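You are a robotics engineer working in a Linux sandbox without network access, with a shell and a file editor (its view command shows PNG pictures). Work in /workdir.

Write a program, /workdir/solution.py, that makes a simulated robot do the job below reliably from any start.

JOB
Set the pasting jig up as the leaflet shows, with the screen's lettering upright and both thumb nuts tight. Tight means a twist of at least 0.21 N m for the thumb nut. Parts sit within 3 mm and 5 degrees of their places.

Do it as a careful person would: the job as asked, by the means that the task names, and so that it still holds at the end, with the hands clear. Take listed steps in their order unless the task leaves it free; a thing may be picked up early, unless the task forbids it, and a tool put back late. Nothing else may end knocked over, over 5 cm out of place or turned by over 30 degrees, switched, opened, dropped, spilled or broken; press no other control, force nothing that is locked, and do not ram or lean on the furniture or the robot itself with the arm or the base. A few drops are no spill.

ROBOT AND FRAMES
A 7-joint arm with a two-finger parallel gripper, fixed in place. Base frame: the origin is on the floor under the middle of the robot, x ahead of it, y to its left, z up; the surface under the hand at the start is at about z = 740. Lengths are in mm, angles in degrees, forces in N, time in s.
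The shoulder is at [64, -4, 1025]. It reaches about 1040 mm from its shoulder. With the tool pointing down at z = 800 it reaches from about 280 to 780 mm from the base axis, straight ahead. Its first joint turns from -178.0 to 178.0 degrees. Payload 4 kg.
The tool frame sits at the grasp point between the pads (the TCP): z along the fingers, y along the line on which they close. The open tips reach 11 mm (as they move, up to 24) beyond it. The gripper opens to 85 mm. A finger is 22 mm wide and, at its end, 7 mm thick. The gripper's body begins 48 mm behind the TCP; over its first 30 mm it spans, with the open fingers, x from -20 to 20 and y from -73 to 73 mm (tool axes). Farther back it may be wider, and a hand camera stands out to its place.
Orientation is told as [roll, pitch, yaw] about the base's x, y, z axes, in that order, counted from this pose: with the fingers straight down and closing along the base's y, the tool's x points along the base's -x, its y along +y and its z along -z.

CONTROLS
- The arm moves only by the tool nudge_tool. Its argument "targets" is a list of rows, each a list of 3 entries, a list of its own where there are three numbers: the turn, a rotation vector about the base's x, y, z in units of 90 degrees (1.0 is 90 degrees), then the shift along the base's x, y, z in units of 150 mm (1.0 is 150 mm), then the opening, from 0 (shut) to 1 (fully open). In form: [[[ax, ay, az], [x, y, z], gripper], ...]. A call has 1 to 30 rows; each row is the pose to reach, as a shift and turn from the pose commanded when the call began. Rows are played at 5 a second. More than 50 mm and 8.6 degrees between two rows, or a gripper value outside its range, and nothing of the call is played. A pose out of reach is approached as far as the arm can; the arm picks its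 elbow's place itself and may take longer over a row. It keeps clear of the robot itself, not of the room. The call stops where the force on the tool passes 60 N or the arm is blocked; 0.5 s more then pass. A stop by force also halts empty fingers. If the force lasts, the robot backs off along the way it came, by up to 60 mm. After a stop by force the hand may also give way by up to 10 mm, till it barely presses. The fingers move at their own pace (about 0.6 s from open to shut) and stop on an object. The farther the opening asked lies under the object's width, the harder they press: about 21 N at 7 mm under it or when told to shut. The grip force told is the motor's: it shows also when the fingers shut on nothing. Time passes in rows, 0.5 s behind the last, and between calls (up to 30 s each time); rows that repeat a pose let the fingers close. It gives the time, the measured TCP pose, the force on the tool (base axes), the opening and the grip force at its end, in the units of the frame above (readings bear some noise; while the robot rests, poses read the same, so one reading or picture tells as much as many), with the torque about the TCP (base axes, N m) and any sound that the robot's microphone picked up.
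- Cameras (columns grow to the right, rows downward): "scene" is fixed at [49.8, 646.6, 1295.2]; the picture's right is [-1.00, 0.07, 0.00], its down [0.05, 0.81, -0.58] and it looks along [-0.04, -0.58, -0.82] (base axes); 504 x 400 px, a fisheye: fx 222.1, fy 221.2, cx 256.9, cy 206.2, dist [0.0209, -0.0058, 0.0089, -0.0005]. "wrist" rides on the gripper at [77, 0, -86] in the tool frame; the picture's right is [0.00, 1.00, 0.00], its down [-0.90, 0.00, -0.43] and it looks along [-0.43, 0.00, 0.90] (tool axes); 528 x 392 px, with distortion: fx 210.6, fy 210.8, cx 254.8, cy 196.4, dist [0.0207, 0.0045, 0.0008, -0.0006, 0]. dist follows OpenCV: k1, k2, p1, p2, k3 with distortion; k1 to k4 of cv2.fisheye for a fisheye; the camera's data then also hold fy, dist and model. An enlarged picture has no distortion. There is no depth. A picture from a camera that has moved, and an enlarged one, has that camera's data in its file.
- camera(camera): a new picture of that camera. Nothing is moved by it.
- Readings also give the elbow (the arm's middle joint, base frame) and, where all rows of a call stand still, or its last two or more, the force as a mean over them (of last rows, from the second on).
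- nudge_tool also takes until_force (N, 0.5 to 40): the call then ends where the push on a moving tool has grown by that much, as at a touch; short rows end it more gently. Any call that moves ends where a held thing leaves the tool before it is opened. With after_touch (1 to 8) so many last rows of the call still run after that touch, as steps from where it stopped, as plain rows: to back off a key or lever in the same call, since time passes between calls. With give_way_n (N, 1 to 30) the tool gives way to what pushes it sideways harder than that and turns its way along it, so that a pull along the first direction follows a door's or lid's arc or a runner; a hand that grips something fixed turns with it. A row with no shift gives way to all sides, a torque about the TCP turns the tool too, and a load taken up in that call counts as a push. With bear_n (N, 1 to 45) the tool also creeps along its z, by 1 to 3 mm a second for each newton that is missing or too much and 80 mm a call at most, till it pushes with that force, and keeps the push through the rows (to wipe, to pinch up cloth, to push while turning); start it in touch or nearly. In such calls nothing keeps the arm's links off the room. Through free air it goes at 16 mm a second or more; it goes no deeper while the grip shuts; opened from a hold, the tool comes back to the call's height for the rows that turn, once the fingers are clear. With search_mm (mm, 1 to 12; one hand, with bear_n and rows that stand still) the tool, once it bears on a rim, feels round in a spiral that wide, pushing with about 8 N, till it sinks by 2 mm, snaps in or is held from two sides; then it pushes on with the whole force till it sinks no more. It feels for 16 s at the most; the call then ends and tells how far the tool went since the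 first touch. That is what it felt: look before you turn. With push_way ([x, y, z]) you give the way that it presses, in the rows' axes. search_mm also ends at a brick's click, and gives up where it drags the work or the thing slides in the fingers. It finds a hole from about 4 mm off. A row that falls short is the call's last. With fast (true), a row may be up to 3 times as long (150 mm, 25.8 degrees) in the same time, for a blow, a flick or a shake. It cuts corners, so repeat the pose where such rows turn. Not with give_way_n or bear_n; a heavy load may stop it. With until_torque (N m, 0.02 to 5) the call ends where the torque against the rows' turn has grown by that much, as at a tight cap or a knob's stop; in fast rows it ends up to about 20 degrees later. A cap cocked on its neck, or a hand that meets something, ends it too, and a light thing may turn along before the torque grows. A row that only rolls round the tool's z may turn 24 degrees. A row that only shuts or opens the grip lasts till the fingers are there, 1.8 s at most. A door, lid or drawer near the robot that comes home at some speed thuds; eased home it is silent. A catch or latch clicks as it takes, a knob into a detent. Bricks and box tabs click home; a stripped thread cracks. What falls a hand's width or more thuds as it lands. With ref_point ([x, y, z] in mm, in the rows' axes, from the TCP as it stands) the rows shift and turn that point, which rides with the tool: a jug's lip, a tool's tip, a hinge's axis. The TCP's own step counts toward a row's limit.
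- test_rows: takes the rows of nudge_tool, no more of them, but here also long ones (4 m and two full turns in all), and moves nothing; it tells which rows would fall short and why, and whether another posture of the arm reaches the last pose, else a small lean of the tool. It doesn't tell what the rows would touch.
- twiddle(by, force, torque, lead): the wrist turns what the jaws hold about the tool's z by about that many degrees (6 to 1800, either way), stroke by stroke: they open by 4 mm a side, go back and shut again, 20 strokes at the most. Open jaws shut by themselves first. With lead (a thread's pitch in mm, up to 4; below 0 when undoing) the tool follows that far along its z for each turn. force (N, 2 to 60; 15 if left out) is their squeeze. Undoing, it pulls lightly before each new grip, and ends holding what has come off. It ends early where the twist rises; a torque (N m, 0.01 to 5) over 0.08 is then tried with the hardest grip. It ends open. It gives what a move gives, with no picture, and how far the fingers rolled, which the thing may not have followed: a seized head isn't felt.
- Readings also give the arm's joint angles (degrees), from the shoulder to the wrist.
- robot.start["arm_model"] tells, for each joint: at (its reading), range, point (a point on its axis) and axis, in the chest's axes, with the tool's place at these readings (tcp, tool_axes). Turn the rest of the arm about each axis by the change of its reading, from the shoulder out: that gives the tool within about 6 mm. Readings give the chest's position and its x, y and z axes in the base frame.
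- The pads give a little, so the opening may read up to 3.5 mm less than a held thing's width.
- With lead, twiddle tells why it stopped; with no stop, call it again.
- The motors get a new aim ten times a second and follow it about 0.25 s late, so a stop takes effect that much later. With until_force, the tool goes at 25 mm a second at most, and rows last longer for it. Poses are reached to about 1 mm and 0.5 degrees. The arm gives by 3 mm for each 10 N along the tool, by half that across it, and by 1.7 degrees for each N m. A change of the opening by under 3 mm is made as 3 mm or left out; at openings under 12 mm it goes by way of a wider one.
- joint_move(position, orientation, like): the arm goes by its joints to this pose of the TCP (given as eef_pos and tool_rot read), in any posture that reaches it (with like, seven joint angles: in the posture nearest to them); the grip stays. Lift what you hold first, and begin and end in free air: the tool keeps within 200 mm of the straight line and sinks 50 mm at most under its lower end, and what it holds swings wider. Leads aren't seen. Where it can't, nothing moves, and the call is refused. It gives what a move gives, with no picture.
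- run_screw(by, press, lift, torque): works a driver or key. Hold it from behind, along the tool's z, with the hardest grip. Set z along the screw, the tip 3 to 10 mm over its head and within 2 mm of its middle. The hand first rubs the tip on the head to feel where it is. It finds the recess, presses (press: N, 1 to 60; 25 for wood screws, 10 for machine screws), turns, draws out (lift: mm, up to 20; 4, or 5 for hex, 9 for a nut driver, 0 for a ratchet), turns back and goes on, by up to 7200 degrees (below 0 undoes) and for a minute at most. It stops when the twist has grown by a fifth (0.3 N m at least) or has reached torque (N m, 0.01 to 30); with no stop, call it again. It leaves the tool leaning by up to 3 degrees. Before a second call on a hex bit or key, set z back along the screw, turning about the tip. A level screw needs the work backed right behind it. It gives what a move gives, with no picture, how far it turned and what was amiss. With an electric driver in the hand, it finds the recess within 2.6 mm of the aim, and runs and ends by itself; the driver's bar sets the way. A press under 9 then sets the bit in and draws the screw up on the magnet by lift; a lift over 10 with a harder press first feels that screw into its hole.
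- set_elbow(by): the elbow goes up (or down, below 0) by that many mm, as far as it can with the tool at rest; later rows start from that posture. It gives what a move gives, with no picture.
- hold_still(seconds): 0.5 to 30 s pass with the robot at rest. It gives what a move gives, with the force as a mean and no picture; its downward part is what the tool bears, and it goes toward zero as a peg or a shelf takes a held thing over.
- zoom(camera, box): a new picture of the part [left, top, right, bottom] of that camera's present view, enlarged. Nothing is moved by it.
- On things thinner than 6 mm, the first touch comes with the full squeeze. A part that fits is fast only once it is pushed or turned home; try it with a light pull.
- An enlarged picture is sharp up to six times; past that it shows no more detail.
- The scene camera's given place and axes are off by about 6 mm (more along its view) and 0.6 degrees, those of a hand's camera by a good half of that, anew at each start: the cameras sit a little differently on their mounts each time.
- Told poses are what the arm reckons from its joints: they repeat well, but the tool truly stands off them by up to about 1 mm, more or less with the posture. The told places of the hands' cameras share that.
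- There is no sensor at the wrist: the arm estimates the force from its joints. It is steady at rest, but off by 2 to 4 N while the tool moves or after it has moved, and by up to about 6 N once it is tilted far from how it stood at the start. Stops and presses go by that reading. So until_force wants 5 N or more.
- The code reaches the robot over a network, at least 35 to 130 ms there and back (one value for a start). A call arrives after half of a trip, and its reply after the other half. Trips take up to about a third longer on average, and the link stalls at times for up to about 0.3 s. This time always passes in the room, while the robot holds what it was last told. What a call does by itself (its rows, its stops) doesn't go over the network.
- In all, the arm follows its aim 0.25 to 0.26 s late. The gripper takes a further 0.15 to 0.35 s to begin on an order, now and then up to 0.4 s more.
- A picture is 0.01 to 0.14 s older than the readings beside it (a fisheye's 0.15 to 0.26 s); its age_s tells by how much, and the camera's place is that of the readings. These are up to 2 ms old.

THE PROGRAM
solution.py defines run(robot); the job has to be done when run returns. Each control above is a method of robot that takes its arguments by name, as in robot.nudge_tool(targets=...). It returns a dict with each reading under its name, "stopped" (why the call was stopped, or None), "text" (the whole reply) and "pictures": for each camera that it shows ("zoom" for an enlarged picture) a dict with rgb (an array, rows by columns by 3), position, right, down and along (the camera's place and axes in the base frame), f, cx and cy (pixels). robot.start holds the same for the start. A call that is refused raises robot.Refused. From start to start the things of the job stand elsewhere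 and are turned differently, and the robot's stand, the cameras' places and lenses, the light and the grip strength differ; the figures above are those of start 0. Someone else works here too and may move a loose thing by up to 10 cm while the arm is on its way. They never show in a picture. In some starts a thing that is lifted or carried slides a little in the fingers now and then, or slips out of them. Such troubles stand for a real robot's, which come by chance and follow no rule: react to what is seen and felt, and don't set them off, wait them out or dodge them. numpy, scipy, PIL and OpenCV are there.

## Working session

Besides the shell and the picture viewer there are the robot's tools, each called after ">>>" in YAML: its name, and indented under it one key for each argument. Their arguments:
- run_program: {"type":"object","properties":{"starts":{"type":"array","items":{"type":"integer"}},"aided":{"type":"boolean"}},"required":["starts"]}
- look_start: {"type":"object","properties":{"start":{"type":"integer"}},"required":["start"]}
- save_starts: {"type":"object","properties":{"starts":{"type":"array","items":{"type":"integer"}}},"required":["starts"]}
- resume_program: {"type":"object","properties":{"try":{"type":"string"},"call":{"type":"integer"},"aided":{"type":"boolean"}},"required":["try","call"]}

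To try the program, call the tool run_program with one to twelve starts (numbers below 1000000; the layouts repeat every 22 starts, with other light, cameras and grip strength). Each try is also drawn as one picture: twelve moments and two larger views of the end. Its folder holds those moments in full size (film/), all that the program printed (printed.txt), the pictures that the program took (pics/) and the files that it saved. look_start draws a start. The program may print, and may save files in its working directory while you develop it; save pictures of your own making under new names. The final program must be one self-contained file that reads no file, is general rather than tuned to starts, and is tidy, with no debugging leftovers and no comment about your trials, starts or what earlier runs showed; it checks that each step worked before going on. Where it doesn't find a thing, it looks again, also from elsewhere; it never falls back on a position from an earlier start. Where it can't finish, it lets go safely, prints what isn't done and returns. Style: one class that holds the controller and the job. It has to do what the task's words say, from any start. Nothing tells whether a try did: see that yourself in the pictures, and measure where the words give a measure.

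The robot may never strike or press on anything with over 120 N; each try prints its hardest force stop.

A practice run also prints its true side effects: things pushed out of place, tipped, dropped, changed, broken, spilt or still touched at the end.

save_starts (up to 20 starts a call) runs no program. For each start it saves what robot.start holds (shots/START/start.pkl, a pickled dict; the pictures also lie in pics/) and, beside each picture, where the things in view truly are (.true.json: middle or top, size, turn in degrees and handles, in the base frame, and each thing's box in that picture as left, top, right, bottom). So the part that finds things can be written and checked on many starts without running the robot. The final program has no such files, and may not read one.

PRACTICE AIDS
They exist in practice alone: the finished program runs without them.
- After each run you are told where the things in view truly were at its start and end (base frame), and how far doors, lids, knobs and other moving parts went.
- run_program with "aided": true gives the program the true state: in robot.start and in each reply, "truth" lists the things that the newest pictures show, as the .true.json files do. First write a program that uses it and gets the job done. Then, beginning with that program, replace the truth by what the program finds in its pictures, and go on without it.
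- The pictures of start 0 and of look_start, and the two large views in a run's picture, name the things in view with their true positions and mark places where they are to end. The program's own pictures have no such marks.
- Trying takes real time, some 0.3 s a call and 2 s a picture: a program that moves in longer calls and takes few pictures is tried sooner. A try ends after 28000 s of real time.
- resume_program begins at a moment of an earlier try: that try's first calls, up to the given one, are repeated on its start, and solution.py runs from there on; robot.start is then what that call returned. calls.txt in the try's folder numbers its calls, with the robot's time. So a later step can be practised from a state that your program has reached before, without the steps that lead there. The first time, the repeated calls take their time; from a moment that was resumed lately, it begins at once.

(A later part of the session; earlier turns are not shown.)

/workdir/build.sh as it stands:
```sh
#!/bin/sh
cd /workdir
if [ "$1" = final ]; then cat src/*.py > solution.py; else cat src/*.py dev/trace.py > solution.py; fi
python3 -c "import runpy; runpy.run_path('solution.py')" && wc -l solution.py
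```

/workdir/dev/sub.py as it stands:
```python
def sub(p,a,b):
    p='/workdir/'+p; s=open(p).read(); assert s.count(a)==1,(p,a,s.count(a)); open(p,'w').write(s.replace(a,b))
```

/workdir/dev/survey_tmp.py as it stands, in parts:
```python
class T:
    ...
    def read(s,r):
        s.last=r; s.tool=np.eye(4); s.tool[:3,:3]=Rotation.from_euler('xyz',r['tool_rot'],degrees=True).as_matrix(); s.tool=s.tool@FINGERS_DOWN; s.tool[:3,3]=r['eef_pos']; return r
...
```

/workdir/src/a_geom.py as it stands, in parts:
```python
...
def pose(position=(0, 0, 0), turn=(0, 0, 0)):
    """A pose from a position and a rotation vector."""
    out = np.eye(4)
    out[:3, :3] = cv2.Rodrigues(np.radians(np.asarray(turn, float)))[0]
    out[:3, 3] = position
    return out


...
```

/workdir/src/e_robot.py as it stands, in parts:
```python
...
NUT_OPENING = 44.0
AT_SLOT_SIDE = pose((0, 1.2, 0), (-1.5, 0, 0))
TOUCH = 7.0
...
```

```bash
cd /workdir && cat src/c_vision.py
```

```text
# ---------------------------------------------------------------------------- pictures

# Redness, yellowness and brightness against the bench top: middle and spread.
COLOURS = {
    "brown": ((0.05, -0.02, -0.52), (0.10, 0.12, 0.28)),
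    "pale": ((-0.06, 0.02, -0.05), (0.10, 0.10, 0.35)),
    "white": ((-0.15, -0.20, 0.00), (0.11, 0.11, 0.65)),
    "grey": ((-0.27, -0.22, -0.20), (0.22, 0.13, 0.60)),
    "black": ((-0.17, -0.21, -1.10), (0.15, 0.15, 0.45)),
    "soot": ((-0.10, -0.13, -0.90), (0.16, 0.16, 0.55)),
    "teal": ((-0.68, -0.19, -0.32), (0.25, 0.15, 0.45)),
    "paste": ((0.42, -0.14, -0.70), (0.35, 0.18, 0.50)),
    "red": ((0.75, -0.08, -0.80), (0.36, 0.20, 0.65)),
    "tan": ((0.08, 0.21, -0.40), (0.14, 0.13, 0.55)),
    "orange": ((0.27, 0.62, -0.42), (0.17, 0.33, 0.50)),
}
MOUNT_SPREAD = (4.0, 4.0, 6.0, 0.4, 0.4, 0.4)


def tones(rgb):
    """Colours as redness, yellowness and brightness, all logarithmic."""
    red, green, blue = np.moveaxis(np.log(rgb + np.float32(0.04)), -1, 0)
    return np.stack([red - green, green - blue, (red + green + blue) / 3], axis=-1)


def wood_colour(rgb):
    """The colour of the light wood that makes up many of these pixels of the bench."""
    pixels = rgb.reshape(-1, 3).astype(np.float32)
    tone = tones(pixels / 150)
    wood = (np.abs(tone[:, :2] - 0.32) < 0.23).all(axis=1)
    if wood.sum() < 100:
        return np.median(pixels, axis=0) + 1
    return np.median(pixels[wood & (tone[:, 2] >= np.median(tone[wood, 2]))], axis=0)


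def make_view(picture, mount, wood, hand):
    """A picture made ready for fitting; mount corrects the camera's told pose."""
    rgb = cv2.GaussianBlur((picture["rgb"] / wood).astype(np.float32), (0, 0), 0.8)
    contrast = rgb @ np.float32([[0.33, 1.2, 0.0], [0.33, -1.2, 1.5], [0.33, 0.0, -1.5]])
    grain = np.percentile(np.linalg.norm(np.diff(contrast, axis=0), axis=2), 35)
    eye = squared(frame(picture["right"], picture["down"], picture["along"], picture["position"])) @ mount
    return Record(rgb=picture["rgb"], contrast=contrast, tones=tones(cv2.GaussianBlur(rgb, (0, 0), 0.8)) - tones(np.ones(3)),
                  eye=eye, hand=hand, f=picture["f"], centre=np.array([picture["cx"], picture["cy"]]),
                  size=np.array(rgb.shape[1::-1]), faint=float(np.hypot(0.012, 1.5 * grain)), likeness={}, gaps=None)


def corrected(view, mount):
    return Record(**{**vars(view), "eye": view.eye @ mount})


def likeness(view, colour):
    if colour not in view.likeness:
        middle, spread = COLOURS[colour]
        misfit = (((view.tones - middle) / spread) ** 2).sum(axis=2)
        view.likeness[colour] = (1 / (1 + (misfit / 1.6) ** 3)).astype(np.float32)
    return view.likeness[colour]


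def edge_gaps(view):
    """For eight directions, the distance of each pixel from the nearest edge that faces that way."""
    if view.gaps is None:
        dx, dy = (cv2.Sobel(view.contrast, cv2.CV_32F, *order) * 125 for order in ((1, 0), (0, 1)))
        edges = cv2.Canny(dx.astype(np.int16), dy.astype(np.int16), 1000 * view.faint, 1600 * view.faint, L2gradient=True)
        facing = np.angle(((dx + 1j * dy) ** 2).sum(axis=2))
        view.gaps = np.stack([
            cv2.distanceTransform(np.uint8((edges == 0) | (np.cos(facing - way) < 0.75)), cv2.DIST_L2, 3)
            for way in np.arange(8) * np.pi / 4])
    return view.gaps


def project(view, points, eye=None):
    eye = view.eye if eye is None else eye
    local = (points - eye[:3, 3]) @ eye[:3, :3]
    return local[..., :2] / np.maximum(local[..., 2:], 1.0) * view.f + view.centre


def pixel_size(view, point):
    return float((point - view.eye[:3, 3]) @ view.eye[:3, 2]) / view.f


def pick(image, pixels, *layer):
    """The nearest pixels' values."""
    columns, rows = np.moveaxis(np.clip(pixels + 0.5, 0, np.array(image.shape[:-3:-1]) - 1).astype(int), -1, 0)
    return image[(*layer, rows, columns)]


def hidden(points, eye, shape, place, slack):
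    """Which points the shape hides from the eye; slack shrinks the shape."""
    near = apply(inverse(place), points) @ shape.planes[:, :3].T + shape.planes[:, 3] + slack
    far = apply(inverse(place), eye) @ shape.planes[:, :3].T + shape.planes[:, 3] + slack
    fall = near - far
    crossing = near / np.where(np.abs(fall) < 1e-9, 1e-9, fall)
    enter = np.maximum.reduceat(np.where(fall > -1e-9, crossing, 0.0), shape.firsts, axis=1)
    leave = np.minimum.reduceat(np.where(fall > -1e-9, 1.0, crossing), shape.firsts, axis=1)
    return (np.maximum(enter, 0.0) < leave).any(axis=1)


def in_sight(view, points, others):
    """Which points lie in the picture, hidden neither by the hand nor by the other things."""
    pixels, eye = project(view, points), view.eye[:3, 3]
    seen = ((pixels > 3) & (pixels < view.size - 4)).all(axis=1)
    for shape, place, slack in [(*view.hand, 0.0), *((SHAPES[t.kind], t.pose, 0.3) for t in others)]:
        if seen.any():
            seen[seen] = ~hidden(points[seen], eye, shape, place, slack)
    return seen


def shown_edges(view, shape, place, others):
    """The outlines and sharp creases in view, and their share of those that face the camera."""
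    eye = view.eye[:3, 3]
    point, _, first, second = np.split(shape.edges, 4, axis=1)
    ray = apply(inverse(place), eye) - point
    rim = (ray * first).sum(axis=1) * (ray * second).sum(axis=1) < 0
    edges = shape.edges[rim | ((first * second).sum(axis=1) < 0.5)]
    edges = edges[~hidden(apply(place, edges[:, :3]), eye, shape, place, 0.03)]
    seen = in_sight(view, apply(place, edges[:, :3]), others)
    return edges[seen], seen.sum() / max(len(seen), 1)


def shown_skin(view, shape, place, others, most=40):
    """Points of the skin in view, by colour."""
    skin = {}
    for colour, points in shape.skin.items():
        points = points[:4 * most]
        points = points[~hidden(apply(place, points), view.eye[:3, 3], shape, place, 0.03)]
        points = points[in_sight(view, apply(place, points), others)]
        if len(points) > 3 and colour in COLOURS:
            skin[colour] = points[:most]
    return skin


def lay_edges(view, edges, place):
    """Where edges fall in the picture, and the direction across them there."""
    pixels = project(view, apply(place, edges[:, :3]))
    along = unit(project(view, apply(place, edges[:, :3] + 0.1 * edges[:, 3:6])) - pixels)
    return pixels, along[:, ::-1] * [-1, 1]


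def match_edges(view, edges, place, window):
    """For each edge point the nearest clear edge in the picture: pixel, direction across, weight."""
    pixels, across = lay_edges(view, edges, place)
    offsets = np.arange(-window - 1.0, window + 1.01, 0.5)
    line = pixels[:, None] + across[:, None] * offsets[:, None]
    profile = sum(cv2.remap(view.contrast, np.float32(line + aside * across[:, None, ::-1] * [1, -1]), None,
                            cv2.INTER_LINEAR, borderMode=cv2.BORDER_REPLICATE) for aside in (-1.5, 0, 1.5)) / 3
    slope = np.linalg.norm(profile[:, 2:] - profile[:, :-2], axis=2)
    before, peak, after, offsets = slope[:, :-2], slope[:, 1:-1], slope[:, 2:], offsets[2:-2]
    clarity = np.where((peak >= before) & (peak >= after) & (peak > 0.6 * view.faint), peak / (peak + 2 * view.faint), 0)
    best = np.arange(len(edges)), np.argmax(clarity * np.exp(-(offsets / window) ** 2), axis=1)
    nudge = 0.25 * (before - after)[best] / np.minimum((before - 2 * peak + after)[best], -1e-6)
    return pixels + across * (offsets[best[1]] + np.clip(nudge, -0.5, 0.5))[:, None], across, clarity[best]


def refine(views, kind, place, spread, others=(), window=5.0, axes=np.eye(4), mount_spread=(0,) * 6):
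    """Fits a shape's edges to pictures, starting from a nearby pose.

    spread holds how far the pose may be off, in shifts and turns along the axes; mount_spread the
    same for the camera on the hand. Returns the pose and the camera's correction.
    """
    shape = SHAPES[kind]
    pivot = frame(*axes[:3, :3].T, apply(place, shape.centre))
    spread = np.array([*spread, *mount_spread], float)
    steps = np.diag(spread)[spread > 0]

    def poses(x):
        change = x @ steps
        return pivot @ pose(change[:3], change[3:6]) @ inverse(pivot) @ place, pose(change[6:9], change[9:])

    def misses(x):
        where, mount = poses(x)
        return np.concatenate([((project(view, apply(where, edges[:, :3]), view.eye @ mount) - pixels) * across)
                               .sum(axis=1) for view, edges, pixels, across, _ in matches])

    x = np.zeros(len(steps))
    for reach in np.geomspace(max(window, 2.5), 2.0, 3 + int(window > 6) + int(window > 12)):
        where, mount = poses(x)
        matches = []
        for view in views:
            moved = corrected(view, mount)
            edges, _ = shown_edges(moved, shape, where, others)
            if len(edges):
                matches.append((view, edges, *match_edges(moved, edges, where, reach)))
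        if not matches:
            break
        clarity = np.concatenate([match[-1] for match in matches])
        for _ in range(3):
            miss = misses(x)
            slopes = np.column_stack([(misses(x + 1e-3 * e) - miss) / 1e-3 for e in np.eye(len(x))])
            weight = clarity / (1 + (3 * miss / reach) ** 2) * 400 * len(matches) / len(miss) / reach
            x -= np.linalg.solve(slopes.T * weight @ slopes + np.eye(len(x)), slopes.T * weight @ miss + x)
    return tuple(map(squared, poses(x)))


def judge(view, kind, place, others=()):
    """How well a picture bears out a thing at a pose: by edges and by colour, and how much of it shows."""
    shape = SHAPES[kind]
    edges, share = shown_edges(view, shape, place, others)
    skin = shown_skin(view, shape, place, others)
    if len(edges) < 10 or not skin:
        return Record(kind=kind, pose=place, edges=0.0, colour=0.0, merit=0.0, share=0.0)
    slack = max(1.3, 0.4 / pixel_size(view, apply(place, shape.centre)))
    pixels, across, clarity = match_edges(view, edges, place, slack + 1)
    near = np.linalg.norm(pixels - lay_edges(view, edges, place)[0], axis=1) < slack
    rarity = np.square(np.square(np.square(across @ across.T))).sum(axis=1) ** -0.6
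    support = float(np.average(near * np.minimum(clarity / 0.45, 1), weights=rarity))
    colour = float(np.mean([pick(likeness(view, c), project(view, apply(place, p))).mean() for c, p in skin.items()]))
    return Record(kind=kind, pose=place, edges=support, colour=colour, merit=np.sqrt(support * colour), share=share)


def sweep(view, kind, places, shifts, slack, others):
    """Tries each pose at each shift; returns the best shifted poses, with their scores, best first."""
    shape, gaps, results = SHAPES[kind], edge_gaps(view), []
    for place in places:
        edges, _ = shown_edges(view, shape, place, others)
        skin = shown_skin(view, shape, place, others, most=20)
        if len(edges) < 10 or not skin:
            continue
        edges = edges[::1 + len(edges) // 90]
        across = lay_edges(view, edges, place)[1]
        way = np.round(np.arctan2(across[:, 1], across[:, 0]) * 8 / np.pi).astype(int) % 8
        gap = pick(gaps, project(view, apply(place, edges[:, :3]) + shifts[:, None]), way)
        colour = np.mean([pick(likeness(view, c), project(view, apply(place, p) + shifts[:, None])).mean(axis=1)
                          for c, p in skin.items()], axis=0)
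        score = np.exp(-(gap / slack) ** 2).mean(axis=1) * (colour + 0.15)
        results.append((score.max(), shifted(place, shifts[score.argmax()])))
    return sorted(results, key=lambda result: -result[0])


def grid(span, step, axes=np.eye(3)[:2]):
    line = np.arange(-int(span / step), int(span / step) + 1) * step
    return np.stack(np.meshgrid(line, line), axis=-1).reshape(-1, 2) @ axes


def pick_round(view, centre, span):
    """The pixels that show the bench within the span of the centre."""
    points = centre + grid(span, 4.0)
    return view.rgb[tuple(project(view, points[in_sight(view, points, ())]).astype(int).T[::-1])]


def blobs(views, kind, centres, span, others):
    """Points near any of the centres, at its height, where all pictures show the kind's colour gathered."""
    found = []
    for centre in centres:
        points = centre + grid(span, SHAPES[kind].radius / 8)
        like = np.array([pick(likeness(view, LOOKS[kind][0]), project(view, points)) for view in views])
        for view, row in zip(views, like):
            row[row < 0.1] = 0
            row[row > 0] *= in_sight(view, points[row > 0], others)
        like = (like.mean(axis=0) ** min(len(views), 2)).reshape(round(np.sqrt(len(points))), -1)
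        peak = cv2.GaussianBlur(like, (0, 0), 3) - cv2.GaussianBlur(like, (0, 0), 8)
        tops = np.flatnonzero((peak == cv2.dilate(peak, np.ones((11, 11)))) & (peak > 0.06))
        found += zip(peak.ravel()[tops], points[tops])
    distinct = []
    for _, point in sorted(found, key=lambda blob: -blob[0]):
        if all(np.linalg.norm((point - other)[:2]) > 0.6 * SHAPES[kind].radius for other in distinct):
            distinct.append(point)
    return distinct


def rank(thing):
    return thing.edges * thing.merit * thing.share ** 0.3


def best_fit(view, kind, places, span, others, spread=None, axes=np.eye(4)):
    """The best fit to be had from these poses, shifted by up to the span along x and y of the axes."""
    step = min(SHAPES[kind].radius / 16, span / 4)
    slack = max(2.0, 1.3 * step / pixel_size(view, apply(places[0], SHAPES[kind].centre)))
    shifts = grid(span, step, axes[:3, :2].T)
    starts = [places[0]] + [place for _, place in sweep(view, kind, places, shifts, slack, others)[:4]]
    fits = [refine([view], kind, place, spread or (step, step, 1, 0, 0, 6), others, 1.5 * slack, axes)[0]
            for place in starts]
    return max((judge(view, kind, place, others) for place in fits), key=rank)


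def agreement(views, kind, place):
    """The pose of a thing on the bench, and the camera's correction, on which pictures from all round agree."""
    corners = SHAPES[kind].corners
    turned = [place @ flat(yaw=yaw) for yaw in (0, 3, -3)]
    shown = [project(view, apply(best_fit(view, kind, turned, 36, (), (6, 6, 6, 0, 0, 3)).pose, corners)) for view in views]

    def poses(x):
        return place @ flat(*x[:2] * 8, 0, x[2] * 2), pose(x[3:6] * MOUNT_SPREAD[:3], x[6:] * MOUNT_SPREAD[3:])

    def misses(x):
        where, mount = poses(x)
        return np.concatenate([x, *((project(view, apply(where, corners), view.eye @ mount) - pixels).ravel() / 4
                                    for view, pixels in zip(views, shown))])

    place, rough = poses(least_squares(misses, np.zeros(9), loss="cauchy").x)
    place, fine = refine([corrected(view, rough) for view in views], kind, place, (8, 8, 0.3, 0, 0, 2), window=8,
                         mount_spread=MOUNT_SPREAD)
    return place, rough @ fine


def spins(kind, place):
    """The pose, and for a nut also those in between which its flats repeat."""
    return [place @ flat(yaw=yaw) for yaw in ((0, 9, -9, 18) if kind == "nut" else (0,))]


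def fit_in_hand(view, kind, place, tool):
    """Fits a held thing, which may have slid along the pads or swung about the line between them."""
    spin = 6.0 if kind == "nut" else 0.5
    step = min(SHAPES[kind].radius / 30, 2.0)
    slack = max(2.0, 1.3 * step / pixel_size(view, apply(place, SHAPES[kind].centre)))
    fit = best_fit(view, kind, spins(kind, place), 3, (), (1, 1.2, 0.7, 0.7, 0.7, spin), tool)
    for enough, swing, span in ((0.96, 12, 12), (0.85, 45, 24)):
        if fit.edges < enough:
            swung = [tool @ pose(turn=(0, by, 0)) @ inverse(tool) @ place for by in range(-swing, swing + 1, 3)]
            starts = sweep(view, kind, swung, grid(span, step, tool[:3, (0, 2)].T), slack, ())[:9]
            slid = []
            for start in [fit.pose] + [start for _, start in starts]:
                for window in (9.0, 5.0):
                    start = refine([view], kind, start, (3, 1.2, 4, 1, 5, spin), (), window, tool)[0]
                slid.append(judge(view, kind, start))
            fit = max([fit, *slid], key=lambda thing: thing.edges + 0.03 * (thing is fit)
                      - 0.002 * np.linalg.norm(turn_between(place, thing.pose) @ tool[:3, 1]))
    return fit


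def right_way_round(view, screen, others):
    """The screen's pose, turned about if the red bead above its lettering lies on the other side."""
    places, redness = [screen, screen @ flat(yaw=180)], []
    for place in places:
        points = shown_skin(view, SHAPES["screen"], place, others).get("paste")
        redness.append((COLOURS["paste"][0][0] + COLOURS["teal"][0][0]) / 2 if points is None else
                       np.median(pick(view.tones[..., 0], project(view, apply(place, points)))))
    return places[int(np.argmax(redness))]


def detect(view, kind, centre, span, others, fallen=False):
    """What may be things of a kind that rest at the centre's height and within the span of it."""
    _, height, period, sides = LOOKS[kind]
    rests = [(resting(kind, -UP), period)] + [(resting(kind, side), 360) for side in sides if fallen]
    return [best_fit(view, kind, [flat(x, y, centre[2], yaw) @ rest for rest, turn in rests for yaw in range(0, turn, 9)],
                     0.55 * SHAPES[kind].radius, others)
            for x, y, _ in blobs([view], kind, [centre + UP * height], span, others)[:12]]


def middle(thing):
    return apply(thing.pose, SHAPES[thing.kind].centre)


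def gap_to(things, points):
    """The distance of each point from the nearest of the things or the bench."""
    return np.min([points[:, 2] - BENCH,
                   *(distance_to(SHAPES[t.kind], apply(inverse(t.pose), points)) for t in things)], axis=0)


def fits_among(thing, others):
    """Whether a thing rests on something and takes up no room that another one fills."""
    shape = SHAPES[thing.kind]
    body = apply(thing.pose, np.vstack([shape.corners, *(points[:100] for points in shape.skin.values())]))
    footprint = body * [1, 1, 0] + UP * (body[:, 2].min() + 1)
    return (-4 < gap_to(others, body).min() < 7
            and all(np.mean(distance_to(SHAPES[t.kind], apply(inverse(t.pose), footprint)) < 0) < 0.1 for t in others))


def verdict(views, kind, place, others):
    """How well several pictures bear out a thing at a pose; close and open views count most."""
    verdicts = [judge(view, kind, refine([view], kind, place, (1, 1, 1, 0, 0, 0), others, 3.0)[0], others)
                for view in views]
    weights = [1e-12 + v.share ** 2 / pixel_size(view, place[:3, 3]) ** 2 for view, v in zip(views, verdicts)]
    edges, colour = np.average([(v.edges, v.colour) for v in verdicts], axis=0, weights=weights)
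    return Record(kind=kind, pose=place, edges=edges, colour=colour, merit=np.sqrt(edges * colour),
                  share=max(v.share for v in verdicts))


def convincing(found):
    """The finds that are sure enough, one for each place, the most certain first."""
    distinct = []
    for thing in sorted(found, key=lambda thing: -thing.merit * thing.edges ** 2):
        radius = SHAPES[thing.kind].radius
        if thing.edges > (0.67 if radius > 50 else 0.78) and thing.colour > 0.3 and thing.share > 0.3 and all(
                np.linalg.norm(middle(thing) - middle(t)) > 0.7 * radius for t in distinct):
            distinct.append(thing)
    return distinct


def identify(views, kind, centre, span, others, fallen=False):
    """Things of a kind that rest flat at the centre's height and that all the pictures agree on."""
    guesses = [guess for view in views for guess in detect(view, kind, centre, span, others, fallen)
               if guess.edges > 0.55 and guess.colour > 0.2 and guess.share > 0.25]
    found = []
    for guess in sorted(guesses, key=lambda thing: -thing.merit * thing.edges * thing.share):
        if fits_among(guess, others) and all(np.linalg.norm(middle(guess) - middle(t)) > 5 for t in found):
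            place = refine(views, kind, guess.pose, (4, 4, 1, 0, 0, 3), others, 4.0)[0]
            found.append(verdict(views, kind, place, others))
    return convincing(found)


def attitudes(kind):
    """Poses with the thing's middle at the origin that cover all the ways in which it can be turned."""
    period, out = LOOKS[kind][2], []
    for tilt in range(0, 91 if kind == "peg" else 181, 15):
        count = max(1, round(np.sin(np.radians(tilt)) * period / 15))
        for spin, yaw in itertools.product(np.arange(count) * period / count, range(0, 360 if tilt % 180 else period, 15)):
            out.append(flat(yaw=yaw) @ pose(turn=(tilt, 0, 0)) @ flat(yaw=spin) @ pose(-SHAPES[kind].centre))
    return out


def identify_leaning(views, kind, centre, span, others, likely):
    """Things of a kind at any slant round the centre or near the likely poses, from pictures taken well apart."""
    radius, found = SHAPES[kind].radius, []
    slack = max(2.0, radius / 8 / pixel_size(views[0], centre))
    starts = [place @ pose(turn=tilt) for place in likely for tilt in grid(8, 8)]
    for point in blobs(views, kind, [centre + UP * z for z in range(5, 75, 8)], span, others)[:3]:
        first, *rest = sorted(views, key=lambda view: -in_sight(view, point + grid(radius, radius / 3), others).sum())
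        best = sweep(first, kind, [shifted(place, point) for place in attitudes(kind)],
                     grid(0.6 * radius, radius / 10, first.eye[:3, :2].T), slack, others)[:80]
        depths = np.outer(np.linspace(-0.8, 0.8, 17) * min(radius, 40), unit(point - first.eye[:3, 3]))
        for view in rest:
            starts += [place for _, place in sweep(view, kind, [place for _, place in best], depths, slack, others)[:6]]
    for place in starts:
        for window in (2.5 * slack, 4.0):
            place = refine(views, kind, place, (5, 5, 5, 10, 10, 10), others, window)[0]
        if apply(place, SHAPES[kind].corners)[:, 2].min() > BENCH - 3:
            found.append(verdict(views, kind, place, others))
    return convincing(found)
```

```bash
cd /workdir && cat dev/trace.py dev/replay.py dev/exp_sq.py dev/t22.py; ls dev runs runs/026* | head -120
```

```text
# ============================ development tracing (not part of the final program)
import pickle, sys, time, traceback
np.set_printoptions(precision=2, suppress=True, linewidth=200)
_LOG = []
_T0 = time.time()
def _e(A, B, axes=np.eye(4)):
    R = axes[:3, :3].T
    return np.r_[R @ (A - B)[:3, 3], R @ turn_between(B, A)]
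_TEXT = []; _SAID = []
_print = print
def print(*a, **k):
    _TEXT.append('>>> ' + ' '.join(map(str, a))); _SAID.append(' '.join(map(str, a)))
def _p(s, *a):
    _TEXT.append(' '.join(map(str, ('[%3d %4.0f]' % (s.calls, s.t), *a))))
_note = JigSetter.note
_ELBOW = []
def note(s, reply):
    s.calls = getattr(s, 'calls', -1) + 1; t0 = getattr(s, 't', 0); s.t = reply.get('t', 0); s.reply = reply
    _note(s, reply)
    _ELBOW.append((s.calls, s.t - t0, *s.elbow, *elbow_of(wrist_of(s.tool)), *s.tool[:3, 3], *reply.get('joint angles', reply.get('joint_angles', []))))
    extra = [l for l in reply['text'].split('\n') if not l.startswith(('t:', 'eef_pos', 'tool_rot', 'ft_force', 'wrist_torque', 'gripper_width', 'finger_force', 'joint', 'elbow', 'chest', 'mean force', 'zoom', 'picture', 'camera', 'truth'))]
    if s.calls and (reply.get('stopped') or (extra and 'zoom' not in reply.get('pictures', {}))):
        _p(s, '   ~', ' | '.join(extra).replace("the force on the tool changed by as much as was asked; the commanded pose now lies on the row's line, as far along as the tool got", 'TOUCH')[:260], 'F', reply['ft_force'], 'w', s.width)
    return reply
JigSetter.note = note
def _state(s):
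    return dict(calls=s.calls, tool=s.tool.copy(), width=s.width, mount=s.mount.copy(), wood=s.wood,
                things=[(t.kind, t.pose.copy(), t.seat.name if t.seat else None, t is s.held) for t in s.things],
                home=s.home, spots=s.spots, last_seen=s.last_seen)
_snap = JigSetter.snap
def snap(s, point, half):
    v = _snap(s, point, half); s.calls += 1; v.call = s.calls
    f = sys._getframe(1); who = f.f_code.co_name
    if who == 'look':
        f = f.f_back
        while f.f_code.co_name.startswith('<'): f = f.f_back
        who = f.f_code.co_name
    _LOG.append(('snap', who, _state(s)))
    return v
JigSetter.snap = snap
_judge = judge
_LAST = []
def judge(view, kind, place, others=()):
    r = _judge(view, kind, place, others); _LAST.append(r); return r
def _wrap(name, before=None, after=None):
    f = getattr(JigSetter, name)
    def g(s, *a, **k):
        b = before(s, *a, **k) if before else None
        del _LAST[:]
        try:
            r = f(s, *a, **k)
        except RuntimeError:
            _LOG.append(('fail', name, _state(s))); _p(s, '   failed', name, _q()); raise
        _LOG.append(('after', name, _state(s)))
        if after: after(s, b, r, *a, **k)
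        return r
    setattr(JigSetter, name, g)
def _q(): return ' '.join('%.2f/%.2f/%.2f' % (r.edges, r.colour, r.share) for r in _LAST[:1] + sorted(_LAST[1:], key=lambda r: -r.edges)[:1])
def _new(s, b): return [(t.kind, middle(t).round().tolist(), round(angle_between(t.pose[:3, 2], UP))) for t in s.things if not any(t is o for o in b)]
_wrap('find_jig', None, lambda s, b, r: _p(s, 'found jig', _q()))
_wrap('find_leaflet', None, lambda s, b, r: _p(s, 'found leaflet', _q()))
_wrap('calibrate', None, lambda s, b, r: _p(s, 'cal', _e(s.mount, np.eye(4)), s.jig.pose[:3, 3], heading(s.jig.pose[:3, 0]).round(1), s.wood, [round(r.edges, 2) for r in _LAST]))
_wrap('search', lambda s, *a: list(s.things), lambda s, b, r, *a: _p(s, 'search', _new(s, b), 'missing', s.missing()))
_wrap('search_near', lambda s, *a: list(s.things), lambda s, b, r, p: _p(s, 'near', p.round(), _new(s, b), 'missing', s.missing()))
_wrap('locate_jig', lambda s, *a: s.jig.pose, lambda s, b, r, *a: _p(s, '  jig', r, _e(s.jig.pose, b), _q()))
_wrap('locate_part', lambda s, t, v: t.pose, lambda s, b, r, t, v: _p(s, '  part', t.kind, r, _e(t.pose, b), _q()))
_wrap('locate_held', lambda s: s.held.pose, lambda s, b, r: _p(s, '  held', _e(s.held.pose, b, s.tool), _q()))
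_wrap('choose', None, lambda s, b, r, seat: _p(s, 'PLAN', seat.name, 'direct' if r[1] else 'STAGED', 'cost %.0f w %.0f tilt %.0f roll %.0f/%.0f' % (r[0].cost, r[0].width, angle_between((r[0].thing.pose @ r[0].turned @ r[0].tool)[:3, 2], -UP), posture(r[0].thing.pose @ r[0].turned @ r[0].tool)[2], posture(r[0].goal @ r[0].tool)[2]), 'tilt2 %.0f' % angle_between(r[0].put[:3, 2], -UP)))
_wr = JigSetter.within_reach
def within_reach(s, plan):
    robot = s.robot
    class R:
        def test_rows(self, **k):
            r = robot.test_rows(**k); s.calls += 1
            if 'would fall short' in r: _p(s, '   test', len(k['targets']), 'cost %.0f' % plan.cost, r['would fall short'][:130])
            return r
    s.robot = R()
    try: return _wr(s, plan)
    finally: s.robot = robot
JigSetter.within_reach = within_reach
_wrap('grasp', None, lambda s, b, r, plan: _p(s, ' grasped', s.width, s.reply['finger_force']))
_wrap('lower', lambda s, place, h: _e(s.held.pose, place), lambda s, b, r, place, h: _p(s, '  lower', r, 'from', b, 'to', _e(s.held.pose, place)))
_wrap('insert', None, lambda s, b, r, seat, plan: _p(s, ' inserted', seat.name, _e(s.held.pose, s.jig.pose @ seat.pose)[:3]))
_wrap('inspect', None, lambda s, b, r, t: _p(s, ' SEATED', t.seat.name, _e(t.pose, s.jig.pose @ t.seat.pose, s.jig.pose)[:3], '%.1f' % s.astray(t.seat, t.pose), '%.2f/%.2f' % max((r.edges, r.colour) for r in _LAST if r.kind == t.kind)))
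_wrap('put_down', None, lambda s, b, r, *a: _p(s, ' put down'))
_wrap('draw_in', None, lambda s, b, r, *a: _p(s, ' DRAWN', _e(s.jig.pose, s.home)))
def _verdict(truth):
    names = {'small chalkboard': 'chalkboard', 'framed screen': 'screen', 'stop peg': 'peg', 'toe clamp': 'clamp', 'thumb nut': 'nut', 'orange squeegee': 'squeegee'}
    j = [t for t in truth if t['name'] == 'pasting jig'][0]; J = flat(*j['centre'][:2], BENCH, j['yaw']); worst = []
    for seat in SEATS:
        P = J @ seat.pose; c = apply(P, SHAPES[seat.kind].centre)
        ts = [t for t in truth if names.get(t['name']) == seat.kind]
        if not ts: worst.append((99, 99, seat.name)); continue
        t = min(ts, key=lambda t: np.linalg.norm(t['centre'] - c)); per = LOOKS[seat.kind][2]
        a = 0 if per < 90 else abs((t['yaw'] - heading(P[:3, 0]) + per / 2) % per - per / 2)
        worst.append((round(float(np.linalg.norm(t['centre'] - c)), 1), round(max(float(a), min(t['tilt'], 180 - t['tilt']) if seat.kind == 'peg' else t['tilt'])), seat.name))
    return ('GOOD' if all(w[0] <= 2.5 and w[1] <= 4 for w in worst) else 'BAD'), max(worst), max(worst, key=lambda w: w[1])
_run = run
def run(robot):
    class R:
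        def __getattr__(self, name):
            f = getattr(robot, name)
            if name != 'zoom': return f
            def g(**k):
                r = f(**k); _LOG.append(('truth', r.get('truth'), None)); return r
            return g
    try:
        _run(R())
    except Exception:
        print(traceback.format_exc()[-700:])
    pickle.dump(_LOG, open('log.pkl', 'wb')); pickle.dump(_ELBOW, open('elbow.pkl', 'wb'))
    open('trace.txt', 'w').write('\n'.join(_TEXT) + '\n')
    truth = [e[1] for e in _LOG if e[0] == 'truth']
    _print('; '.join(_SAID)[:600])
    try: _print('real', round(time.time() - _T0), 'cpu', round(time.process_time()), *(_verdict(truth[-1]) if truth and truth[-1] else ()))
    except Exception as e: _print('no verdict', e)
exec(open('/workdir/dev/data.py').read())
class Run:
    def __init__(s,d):
        s.d=d if os.path.isdir(d) else glob.glob('/workdir/runs/'+d+'*')[0]
        s.log=pickle.load(open(s.d+'/log.pkl','rb')); s.files=pics(s.d); s.snaps={}; truth=None; k=0
        for i,e in enumerate(s.log):
            if e[0]=='truth': truth=e[1]
            if e[0]=='snap':
                after=next((x[2] for x in s.log[i:] if x[0] in('after','fail')),e[2])
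                s.snaps[e[2]['calls']]=Record(who=e[1],state=e[2],after=after,file=s.files[k],truth=truth); k+=1
    def view(s,c):
        n=s.snaps[c]; st=n.state; p=load_pic(n.file)
        v=make_view(p,st['mount'],st['wood'] if st['wood'] is not None else wood_colour(p['rgb']),(fingers(round(st['width'])),st['tool'])); v.raw=p['rgb']; return v
    def things(s,c,which='after'):
        return [Record(kind=k,pose=T,seat=seat,held=h) for k,T,seat,h in getattr(s.snaps[c],which)['things']]
    def show(s,c,which='after',hand=False,draw=True):
        v=s.view(c); th=[(t.kind,t.pose) for t in s.things(c,which) if (project(v,middle(t))>-300).all() and (project(v,middle(t))<900).all() and pixel_size(v,middle(t))>0]
        im=overlay(v,th if draw else [],1,hand); cv2.putText(im,'%s %d %s'%(s.d.split('start')[-1],c,s.snaps[c].who),(5,16),0,.55,(255,255,255),2); return im
if __name__=='__main__' and len(sys.argv)>2 and sys.argv[0].endswith('replay.py'):
    ims=[]
    for a in sys.argv[1:]:
        if '_' in a: r=Run(a)
        elif a=='list': print([(c,n.who) for c,n in r.snaps.items()])
        else: ims.append(r.show(int(a.rstrip('sr')),'state' if a[-1]=='s' else 'after',draw=a[-1]!='r'))
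    if ims: sheet(ims,min(3,len(ims)) if len(ims)!=4 else 2)

def _exp(s):
    global AT_SLOT_SIDE
    s.survey(); seat = SEATS[-1]; rng = np.random.default_rng(int(s.jig.pose[0, 3] * 10))
    variants = [(1.0, 2.5), (0.0, 0.0), (1.5, 2.5), (0.5, 3.0), (1.2, 1.5), (1.8, 3.5)]
    order = [0] + list(rng.permutation(6)) + list(rng.permutation(6)); out = []
    for i, k in enumerate(order):
        AT_SLOT_SIDE = pose((0, variants[k][0], 0), (-variants[k][1], 0, 0))
        def step():
            if 'squeegee' in s.missing(): s.search()
            t = s.all('squeegee')[0]; t.seat = None; s.tried = []
            plan, direct = s.choose(seat)
            s.grasp(plan); s.glide(shifted(s.tool, UP * 20), 4.0)
            c0 = s.calls
            place = s.insert(seat, plan.goal); s.release(plan.opening); t.pose, t.seat = place, seat
            ok = s.attempt(s.inspect, t)
            tr = [e[1] for e in _LOG if e[0] == 'truth'][-1]; q = [x for x in tr if 'orange' in x['name']][0]
            out.append('%d:%d%s' % (k, q['tilt'], '' if ok else '!'))
            _p(s, 'RESULT', k, q['tilt'], ok, 'w', plan.width)
        if not s.attempt(step): out.append('%d:X' % k)
    del _SAID[:]; _SAID.append(' '.join(out))
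JigSetter.run = _exp
exec(open('/workdir/dev/replay.py').read())
import itertools
def build(tip=0.9,taper=4.5,half=35,hb=42.8,rad=1.8,hx=35,hy=4.5):
    S=[(np.vstack([box((-half,half),(-2.5,2.5),(taper,44.6)),box((-half,half),(-tip,tip),[0])]),'orange'),(rounded((-hx,hx),(-hy,hy),(hb,56),rad),'orange')]
    SHAPES['squeegee']=model(S,step=float(os.environ.get('STEP',2.5)))
if len(sys.argv)>1: build(**eval('dict(%s)'%sys.argv[1]))
E=[]
for d in sorted(glob.glob('/workdir/runs/02[35]_*')):
    r=Run(d); prev=None
    for c,n in r.snaps.items():
        if n.who=='grasp': first=True
        h=[t for t in r.things(c,'state') if t.held and t.kind=='squeegee']
        if n.who!='locate_held' or not h or not first: continue
        first=False
        t=[t for t in n.truth if 'orange' in t['name']]
        if not t: continue
        v=r.view(c); tool=n.state['tool']; f=fit_in_hand(v,'squeegee',h[0].pose,tool); J=[x.pose for x in r.things(c,'after') if x.kind=='jig'][0]
        e0=(middle(h[0])-t[0]['centre'])@tool[:3,:3]; e1=(middle(f)-t[0]['centre'])@tool[:3,:3]
        E.append((*e0,*e1))
        print(d[-3:],c,'w%.0f tilt %.0f'%(n.state['width'],angle_between(tool[:3,2],-UP)),'prior',e0.round(1),'fit',e1.round(1),'%.2f'%f.edges,'swing',(turn_between(h[0].pose,f.pose)@tool[:3,:3]).round(1),'lean %.1f true %d'%(angle_between(f.pose[:3,2],UP),t[0]['tilt']))
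print(np.sqrt(np.mean(np.square(E),0)),np.median(E,0))
dev:
cal.pkl
cal21.pkl
data.py
exp_sq.py
held.py
lib0.py
m1.py
m2.py
m3.py
meas.py
photo.py
replay.py
slides.py
sub.py
survey_tmp.py
t1.py
t10.py
t11.py
t12.py
t13.py
t14.py
t15.py
t16.py
t17.py
t18.py
t19.py
t2.py
t20.py
t21.py
t22.py
t3.py
t4.py
t5.py
t6.py
t7.py
t8.py
t9.py
tile.py
trace.py

runs:
002_start1
004_start2
005_start2
006_start2
007_start21
008_start21
009_start21
010_start21
011_start21
012_start21
013_start21
014_start21
015_start100
015_start101
016_start100
016_start101
017_start102
017_start103
017_start104
017_start105
017_start106
017_start107
017_start108
017_start109
017_start110
017_start111
018_start112
018_start113
018_start114
018_start115
018_start116
018_start117
018_start118
018_start119
018_start120
018_start121
019_start0
019_start21
020_start0
020_start21
021_start0
021_start19
021_start21
021_start3
022_start21
023_start202
023_start203
023_start204
023_start206
023_start208
023_start210
024_start202
025_start199
025_start200
025_start202
025_start204
025_start205
025_start207
025_start208
025_start209
025_start211
025_start212
025_start213
025_start215
026_start199
026_start202
026_start204
026_start207
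026_start211
026_start212
026_start213
026_start215

runs/026_start199:
calls.txt
elbow.pkl
film
film.png
```

```bash
cd /workdir && export OMP_NUM_THREADS=1 && python3 - <<'E'
exec(open('dev/sub.py').read())
sub('src/e_robot.py','AT_SLOT_SIDE = pose((0, 1.0, 0), (-2.5, 0, 0))','AT_SLOT_SIDE = pose((0, 1.2, 0), (-1.5, 0, 0))')
E
./build.sh; sed -n 1,200p runs/026_start204/trace.txt | cut -c1-230 | head -90
```

```text
1722 solution.py
[  2    4] found jig 0.31/0.38/1.00 0.92/0.78/1.00
[  4    8] found leaflet 0.35/0.72/0.75 1.00/0.79/0.82
[ 17   27] cal [-3.   -1.74  2.49 -0.13 -0.01 -0.05] [405.9  605.37 739.95] -0.0 [199. 151. 112.] [0.91, 0.91, 0.91, 0.91, 0.91, 0.91, 0.91, 0.91, 0.93, 0.94, 0.94, 0.94, 0.86, 0.86, 0.88, 0.88, 0.91, 0.91, 0.92, 0.91, 0.97, 0.97,
[ 29   44] search [('screen', [590.0, 430.0, 755.0], 0), ('chalkboard', [290.0, 432.0, 751.0], 0), ('holder', [650.0, 685.0, 749.0], 0), ('squeegee', [650.0, 685.0, 772.0], 0), ('clamp', [72.0, 567.0, 761.0], 0), ('clamp', [222.0,
[ 30   44] PLAN squeegee direct cost 150 w 70 tilt 65 roll 55/54 tilt2 65
[ 33   66]   part squeegee True [ 0.18  0.3   0.84  0.02 -0.02 -0.21] 0.92/0.95/0.72 0.92/0.95/0.72
[ 39   74]  grasped 69.9 26.6
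[ 42   80]   held [ 1.07  1.08 -0.05 -0.07 -0.73 -0.1 ] 0.77/0.85/0.92 0.85/0.86/0.92
[ 44   80]   jig True [-0.17  0.68  0.53  0.07 -0.04  0.08] 0.87/0.79/0.77
[ 46   82]   held [ 8.67  0.76 27.95  0.12 26.99 -0.23] 0.85/0.74/0.96 0.93/0.92/0.91
[ 48   82]   jig True [-0.12  0.27  0.03 -0.01 -0.   -0.01] 0.82/0.74/0.80
[ 51   86]   held [ 0.35  0.45 -3.25  0.38 -1.69  0.38] 0.70/0.94/0.91 0.87/0.96/0.90
[ 53   86]   jig True [ 0.04  0.07 -0.01  0.03  0.01 -0.04] 0.87/0.65/0.89
[ 55   88]   held [-0.78  0.04  0.65  0.03 -0.05  0.12] 0.85/0.95/0.90 0.86/0.90/0.88
[ 57   88]   jig True [-0.   -0.07 -0.22 -0.02 -0.02  0.02] 0.84/0.71/0.88
[ 60   96]   lower True from [-0.14  0.94  1.58  0.26 -0.    0.09] to [-0.04 -0.06 -2.62  0.26 -0.    0.09]
[ 60   96]  inserted squeegee [-0.04  0.94 -2.62]
[ 66  102]   jig True [ 0.19  0.06  0.07 -0.01 -0.03 -0.02] 0.84/0.61/0.94
[ 68  104]    ~ out of reach, approached as far as the arm can: row 1 F [-1.1, 1.4, -1.9] w 84.0
[ 71  107]   jig True [ 0.28  0.24 -0.53 -0.03  0.04  0.  ] 0.92/0.80/0.52
[ 73  113]    ~ out of reach, approached as far as the arm can: row 7 (row 7: joint 7 at its end (1 is at the shoulder); short by 4.0 mm and 4.0 degrees) F [-1.3, 0.4, 0.8] w 84.0
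[ 74  114]    ~ out of reach, approached as far as the arm can: row 1 F [-0.6, 0.7, 0.5] w 84.0
[ 75  115]    ~ out of reach, approached as far as the arm can: row 3 (row 3: joint 7 at its end (1 is at the shoulder); short by 7.0 mm and 7.0 degrees) F [-0.8, 0.8, 0.3] w 84.0
[ 76  116]    ~ out of reach, approached as far as the arm can: row 1 F [-0.7, 0.7, 0.3] w 84.0
[ 77  117]    ~ out of reach, approached as far as the arm can: row 3 (row 3: joint 7 at its end (1 is at the shoulder); short by 7.0 mm and 7.0 degrees) F [-0.7, 0.8, 0.4] w 84.0
[ 77  117]    failed inspect 0.92/0.80/0.52 0.45/0.02/1.00
>>> the arm did not get to where it was sent
[ 77  117] RESULT 0 87 False w 70
[ 78  117] PLAN squeegee direct cost 0 w 9 tilt 0 roll -57/-57 tilt2 0
[ 79  118]    ~ out of reach, approached as far as the arm can: row 1 F [-0.6, 0.8, 0.4] w 84.0
[ 81  122]   part squeegee False [0. 0. 0. 0. 0. 0.] 0.20/0.01/0.84 0.40/0.47/0.88
[ 81  122]    failed grasp 0.20/0.01/0.84 0.40/0.47/0.88
>>> the squeegee is not where it was
[ 83  131]    ~ out of reach, approached as far as the arm can: row 15 (row 15: joint 6, 7 at its end (1 is at the shoulder); short by 5.0 mm and 3.0 degrees) F [-1.6, 2.0, -0.6] w 85.2
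[ 84  132]    ~ out of reach, approached as far as the arm can: row 1 F [-0.4, 0.5, -1.2] w 85.2
[ 85  133]    ~ out of reach, approached as far as the arm can: row 3 (row 3: joint 7 at its end (1 is at the shoulder); short by 6.0 mm and 3.0 degrees) F [-0.7, 0.8, -0.6] w 85.2
[ 86  134]    ~ out of reach, approached as far as the arm can: row 1 F [-0.6, 0.8, -0.7] w 85.2
[ 87  135]    ~ out of reach, approached as far as the arm can: row 3 (row 3: joint 7 at its end (1 is at the shoulder); short by 6.0 mm and 3.0 degrees) F [-0.2, -0.1, 0.3] w 85.2
[ 87  135]    failed search_near 
[ 87  135]    failed search 
>>> the arm did not get to where it was sent
[ 88  136]    ~ out of reach, approached as far as the arm can: row 1 F [-0.3, -0.2, 0.3] w 85.2
[ 89  137]    ~ out of reach, approached as far as the arm can: row 3 (row 3: joint 7 at its end (1 is at the shoulder); short by 7.0 mm and 3.0 degrees) F [-0.6, 0.5, 0.2] w 85.2
[ 90  138]    ~ out of reach, approached as far as the arm can: row 1 F [-0.4, 0.3, 0.1] w 85.2
[ 91  139]    ~ out of reach, approached as far as the arm can: row 3 (row 3: joint 7 at its end (1 is at the shoulder); short by 7.0 mm and 4.0 degrees) F [-0.5, 0.5, 0.1] w 85.2
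[ 92  140]    ~ out of reach, approached as far as the arm can: row 1 F [-0.5, 0.8, 0.3] w 85.2
[ 93  141]    ~ out of reach, approached as far as the arm can: row 3 (row 3: joint 7 at its end (1 is at the shoulder); short by 7.0 mm and 3.0 degrees) F [0.4, 0.8, 0.2] w 85.2
[ 93  141]    failed search_near 
[ 93  141]    failed search 
>>> the arm did not get to where it was sent
[ 94  142]    ~ out of reach, approached as far as the arm can: row 1 F [0.2, 0.7, 0.2] w 85.2
[ 95  143]    ~ out of reach, approached as far as the arm can: row 3 (row 3: joint 7 at its end (1 is at the shoulder); short by 7.0 mm and 4.0 degrees) F [0.4, 1.0, 0.2] w 85.2
[ 96  144]    ~ out of reach, approached as far as the arm can: row 1 F [0.3, 0.9, 0.2] w 85.2
[ 97  145]    ~ out of reach, approached as far as the arm can: row 3 (row 3: joint 7 at its end (1 is at the shoulder); short by 8.0 mm and 3.0 degrees) F [0.1, 0.9, -0.4] w 85.2
[ 98  146]    ~ out of reach, approached as far as the arm can: row 1 F [0.2, 1.0, -0.5] w 85.2
[ 99  148]    ~ out of reach, approached as far as the arm can: row 3 (row 3: joint 7 at its end (1 is at the shoulder); short by 7.0 mm and 3.0 degrees) F [-0.8, 1.1, -0.2] w 85.2
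[ 99  148]    failed search_near 
[ 99  148]    failed search 
>>> the arm did not get to where it was sent
[100  148]    ~ out of reach, approached as far as the arm can: row 1 F [-0.8, 1.2, -0.3] w 85.2
[101  150]    ~ out of reach, approached as far as the arm can: row 3 (row 3: joint 7 at its end (1 is at the shoulder); short by 8.0 mm and 3.0 degrees) F [-0.7, 1.3, -0.2] w 85.2
[102  150]    ~ out of reach, approached as far as the arm can: row 1 F [-0.9, 1.0, -0.1] w 85.2
[103  152]    ~ out of reach, approached as far as the arm can: row 3 (row 3: joint 7 at its end (1 is at the shoulder); short by 8.0 mm and 3.0 degrees) F [-1.1, 1.0, -0.8] w 85.2
[104  152]    ~ out of reach, approached as far as the arm can: row 1 F [-1.3, 0.9, -0.9] w 85.2
[105  154]    ~ out of reach, approached as far as the arm can: row 3 (row 3: joint 7 at its end (1 is at the shoulder); short by 8.0 mm and 3.0 degrees) F [-1.3, 0.8, -0.8] w 85.2
[105  154]    failed search_near 
[105  154]    failed search 
>>> the arm did not get to where it was sent
[106  154]    ~ out of reach, approached as far as the arm can: row 1 F [-1.5, 0.9, -0.8] w 85.2
[107  156]    ~ out of reach, approached as far as the arm can: row 3 (row 3: joint 7 at its end (1 is at the shoulder); short by 8.0 mm and 3.0 degrees) F [-1.4, 0.8, -0.9] w 85.2
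[108  156]    ~ out of reach, approached as far as the arm can: row 1 F [-1.4, 0.9, -1.0] w 85.2
[109  158]    ~ out of reach, approached as far as the arm can: row 3 (row 3: joint 7 at its end (1 is at the shoulder); short by 8.0 mm and 3.0 degrees) F [-0.8, 0.9, -0.3] w 85.2
[110  158]    ~ out of reach, approached as far as the arm can: row 1 F [-0.8, 1.0, -0.3] w 85.2
[111  160]    ~ out of reach, approached as far as the arm can: row 3 (row 3: joint 7 at its end (1 is at the shoulder); short by 9.0 mm and 3.0 degrees) F [-0.7, 1.1, -0.2] w 85.2
[111  160]    failed search_near 
[111  160]    failed search 
>>> the arm did not get to where it was sent
[112  160]    ~ out of reach, approached as far as the arm can: row 1 F [-0.7, 1.4, -0.2] w 85.2
[113  161]    ~ out of reach, approached as far as the arm can: row 3 (row 3: joint 7 at its end (1 is at the shoulder); short by 9.0 mm and 3.0 degrees) F [-0.7, 1.3, -0.1] w 85.2
[114  162]    ~ out of reach, approached as far as the arm can: row 1 F [-0.7, 1.3, 0.0] w 85.2
[115  164]    ~ out of reach, approached as far as the arm can: row 3 (row 3: joint 7 at its end (1 is at the shoulder); short by 9.0 mm and 3.0 degrees) F [-0.8, 1.2, -0.1] w 85.2
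[116  164]    ~ out of reach, approached as far as the arm can: row 1 F [-0.7, 1.4, -0.2] w 85.2
[117  166]    ~ out of reach, approached as far as the arm can: row 3 (row 3: joint 7 at its end (1 is at the shoulder); short by 9.0 mm and 3.0 degrees) F [-0.7, 1.2, -0.1] w 85.2
[117  166]    failed search_near 
[117  166]    failed search 
>>> the arm did not get to where it was sent
[118  166]    ~ out of reach, approached as far as the arm can: row 1 F [-0.6, 1.4, 0.1] w 85.2
[119  168]    ~ out of reach, approached as far as the arm can: row 3 (row 3: joint 7 at its end (1 is at the shoulder); short by 9.0 mm and 3.0 degrees) F [-1.2, 0.7, -0.5] w 85.2
[120  168]    ~ out of reach, approached as far as the arm can: row 1 F [-1.3, 0.7, -0.6] w 85.2
[121  170]    ~ out of reach, approached as far as the arm can: row 3 (row 3: joint 7 at its end (1 is at the shoulder); short by 10.0 mm and 3.0 degrees) F [-1.3, 0.5, -0.5] w 85.2
```

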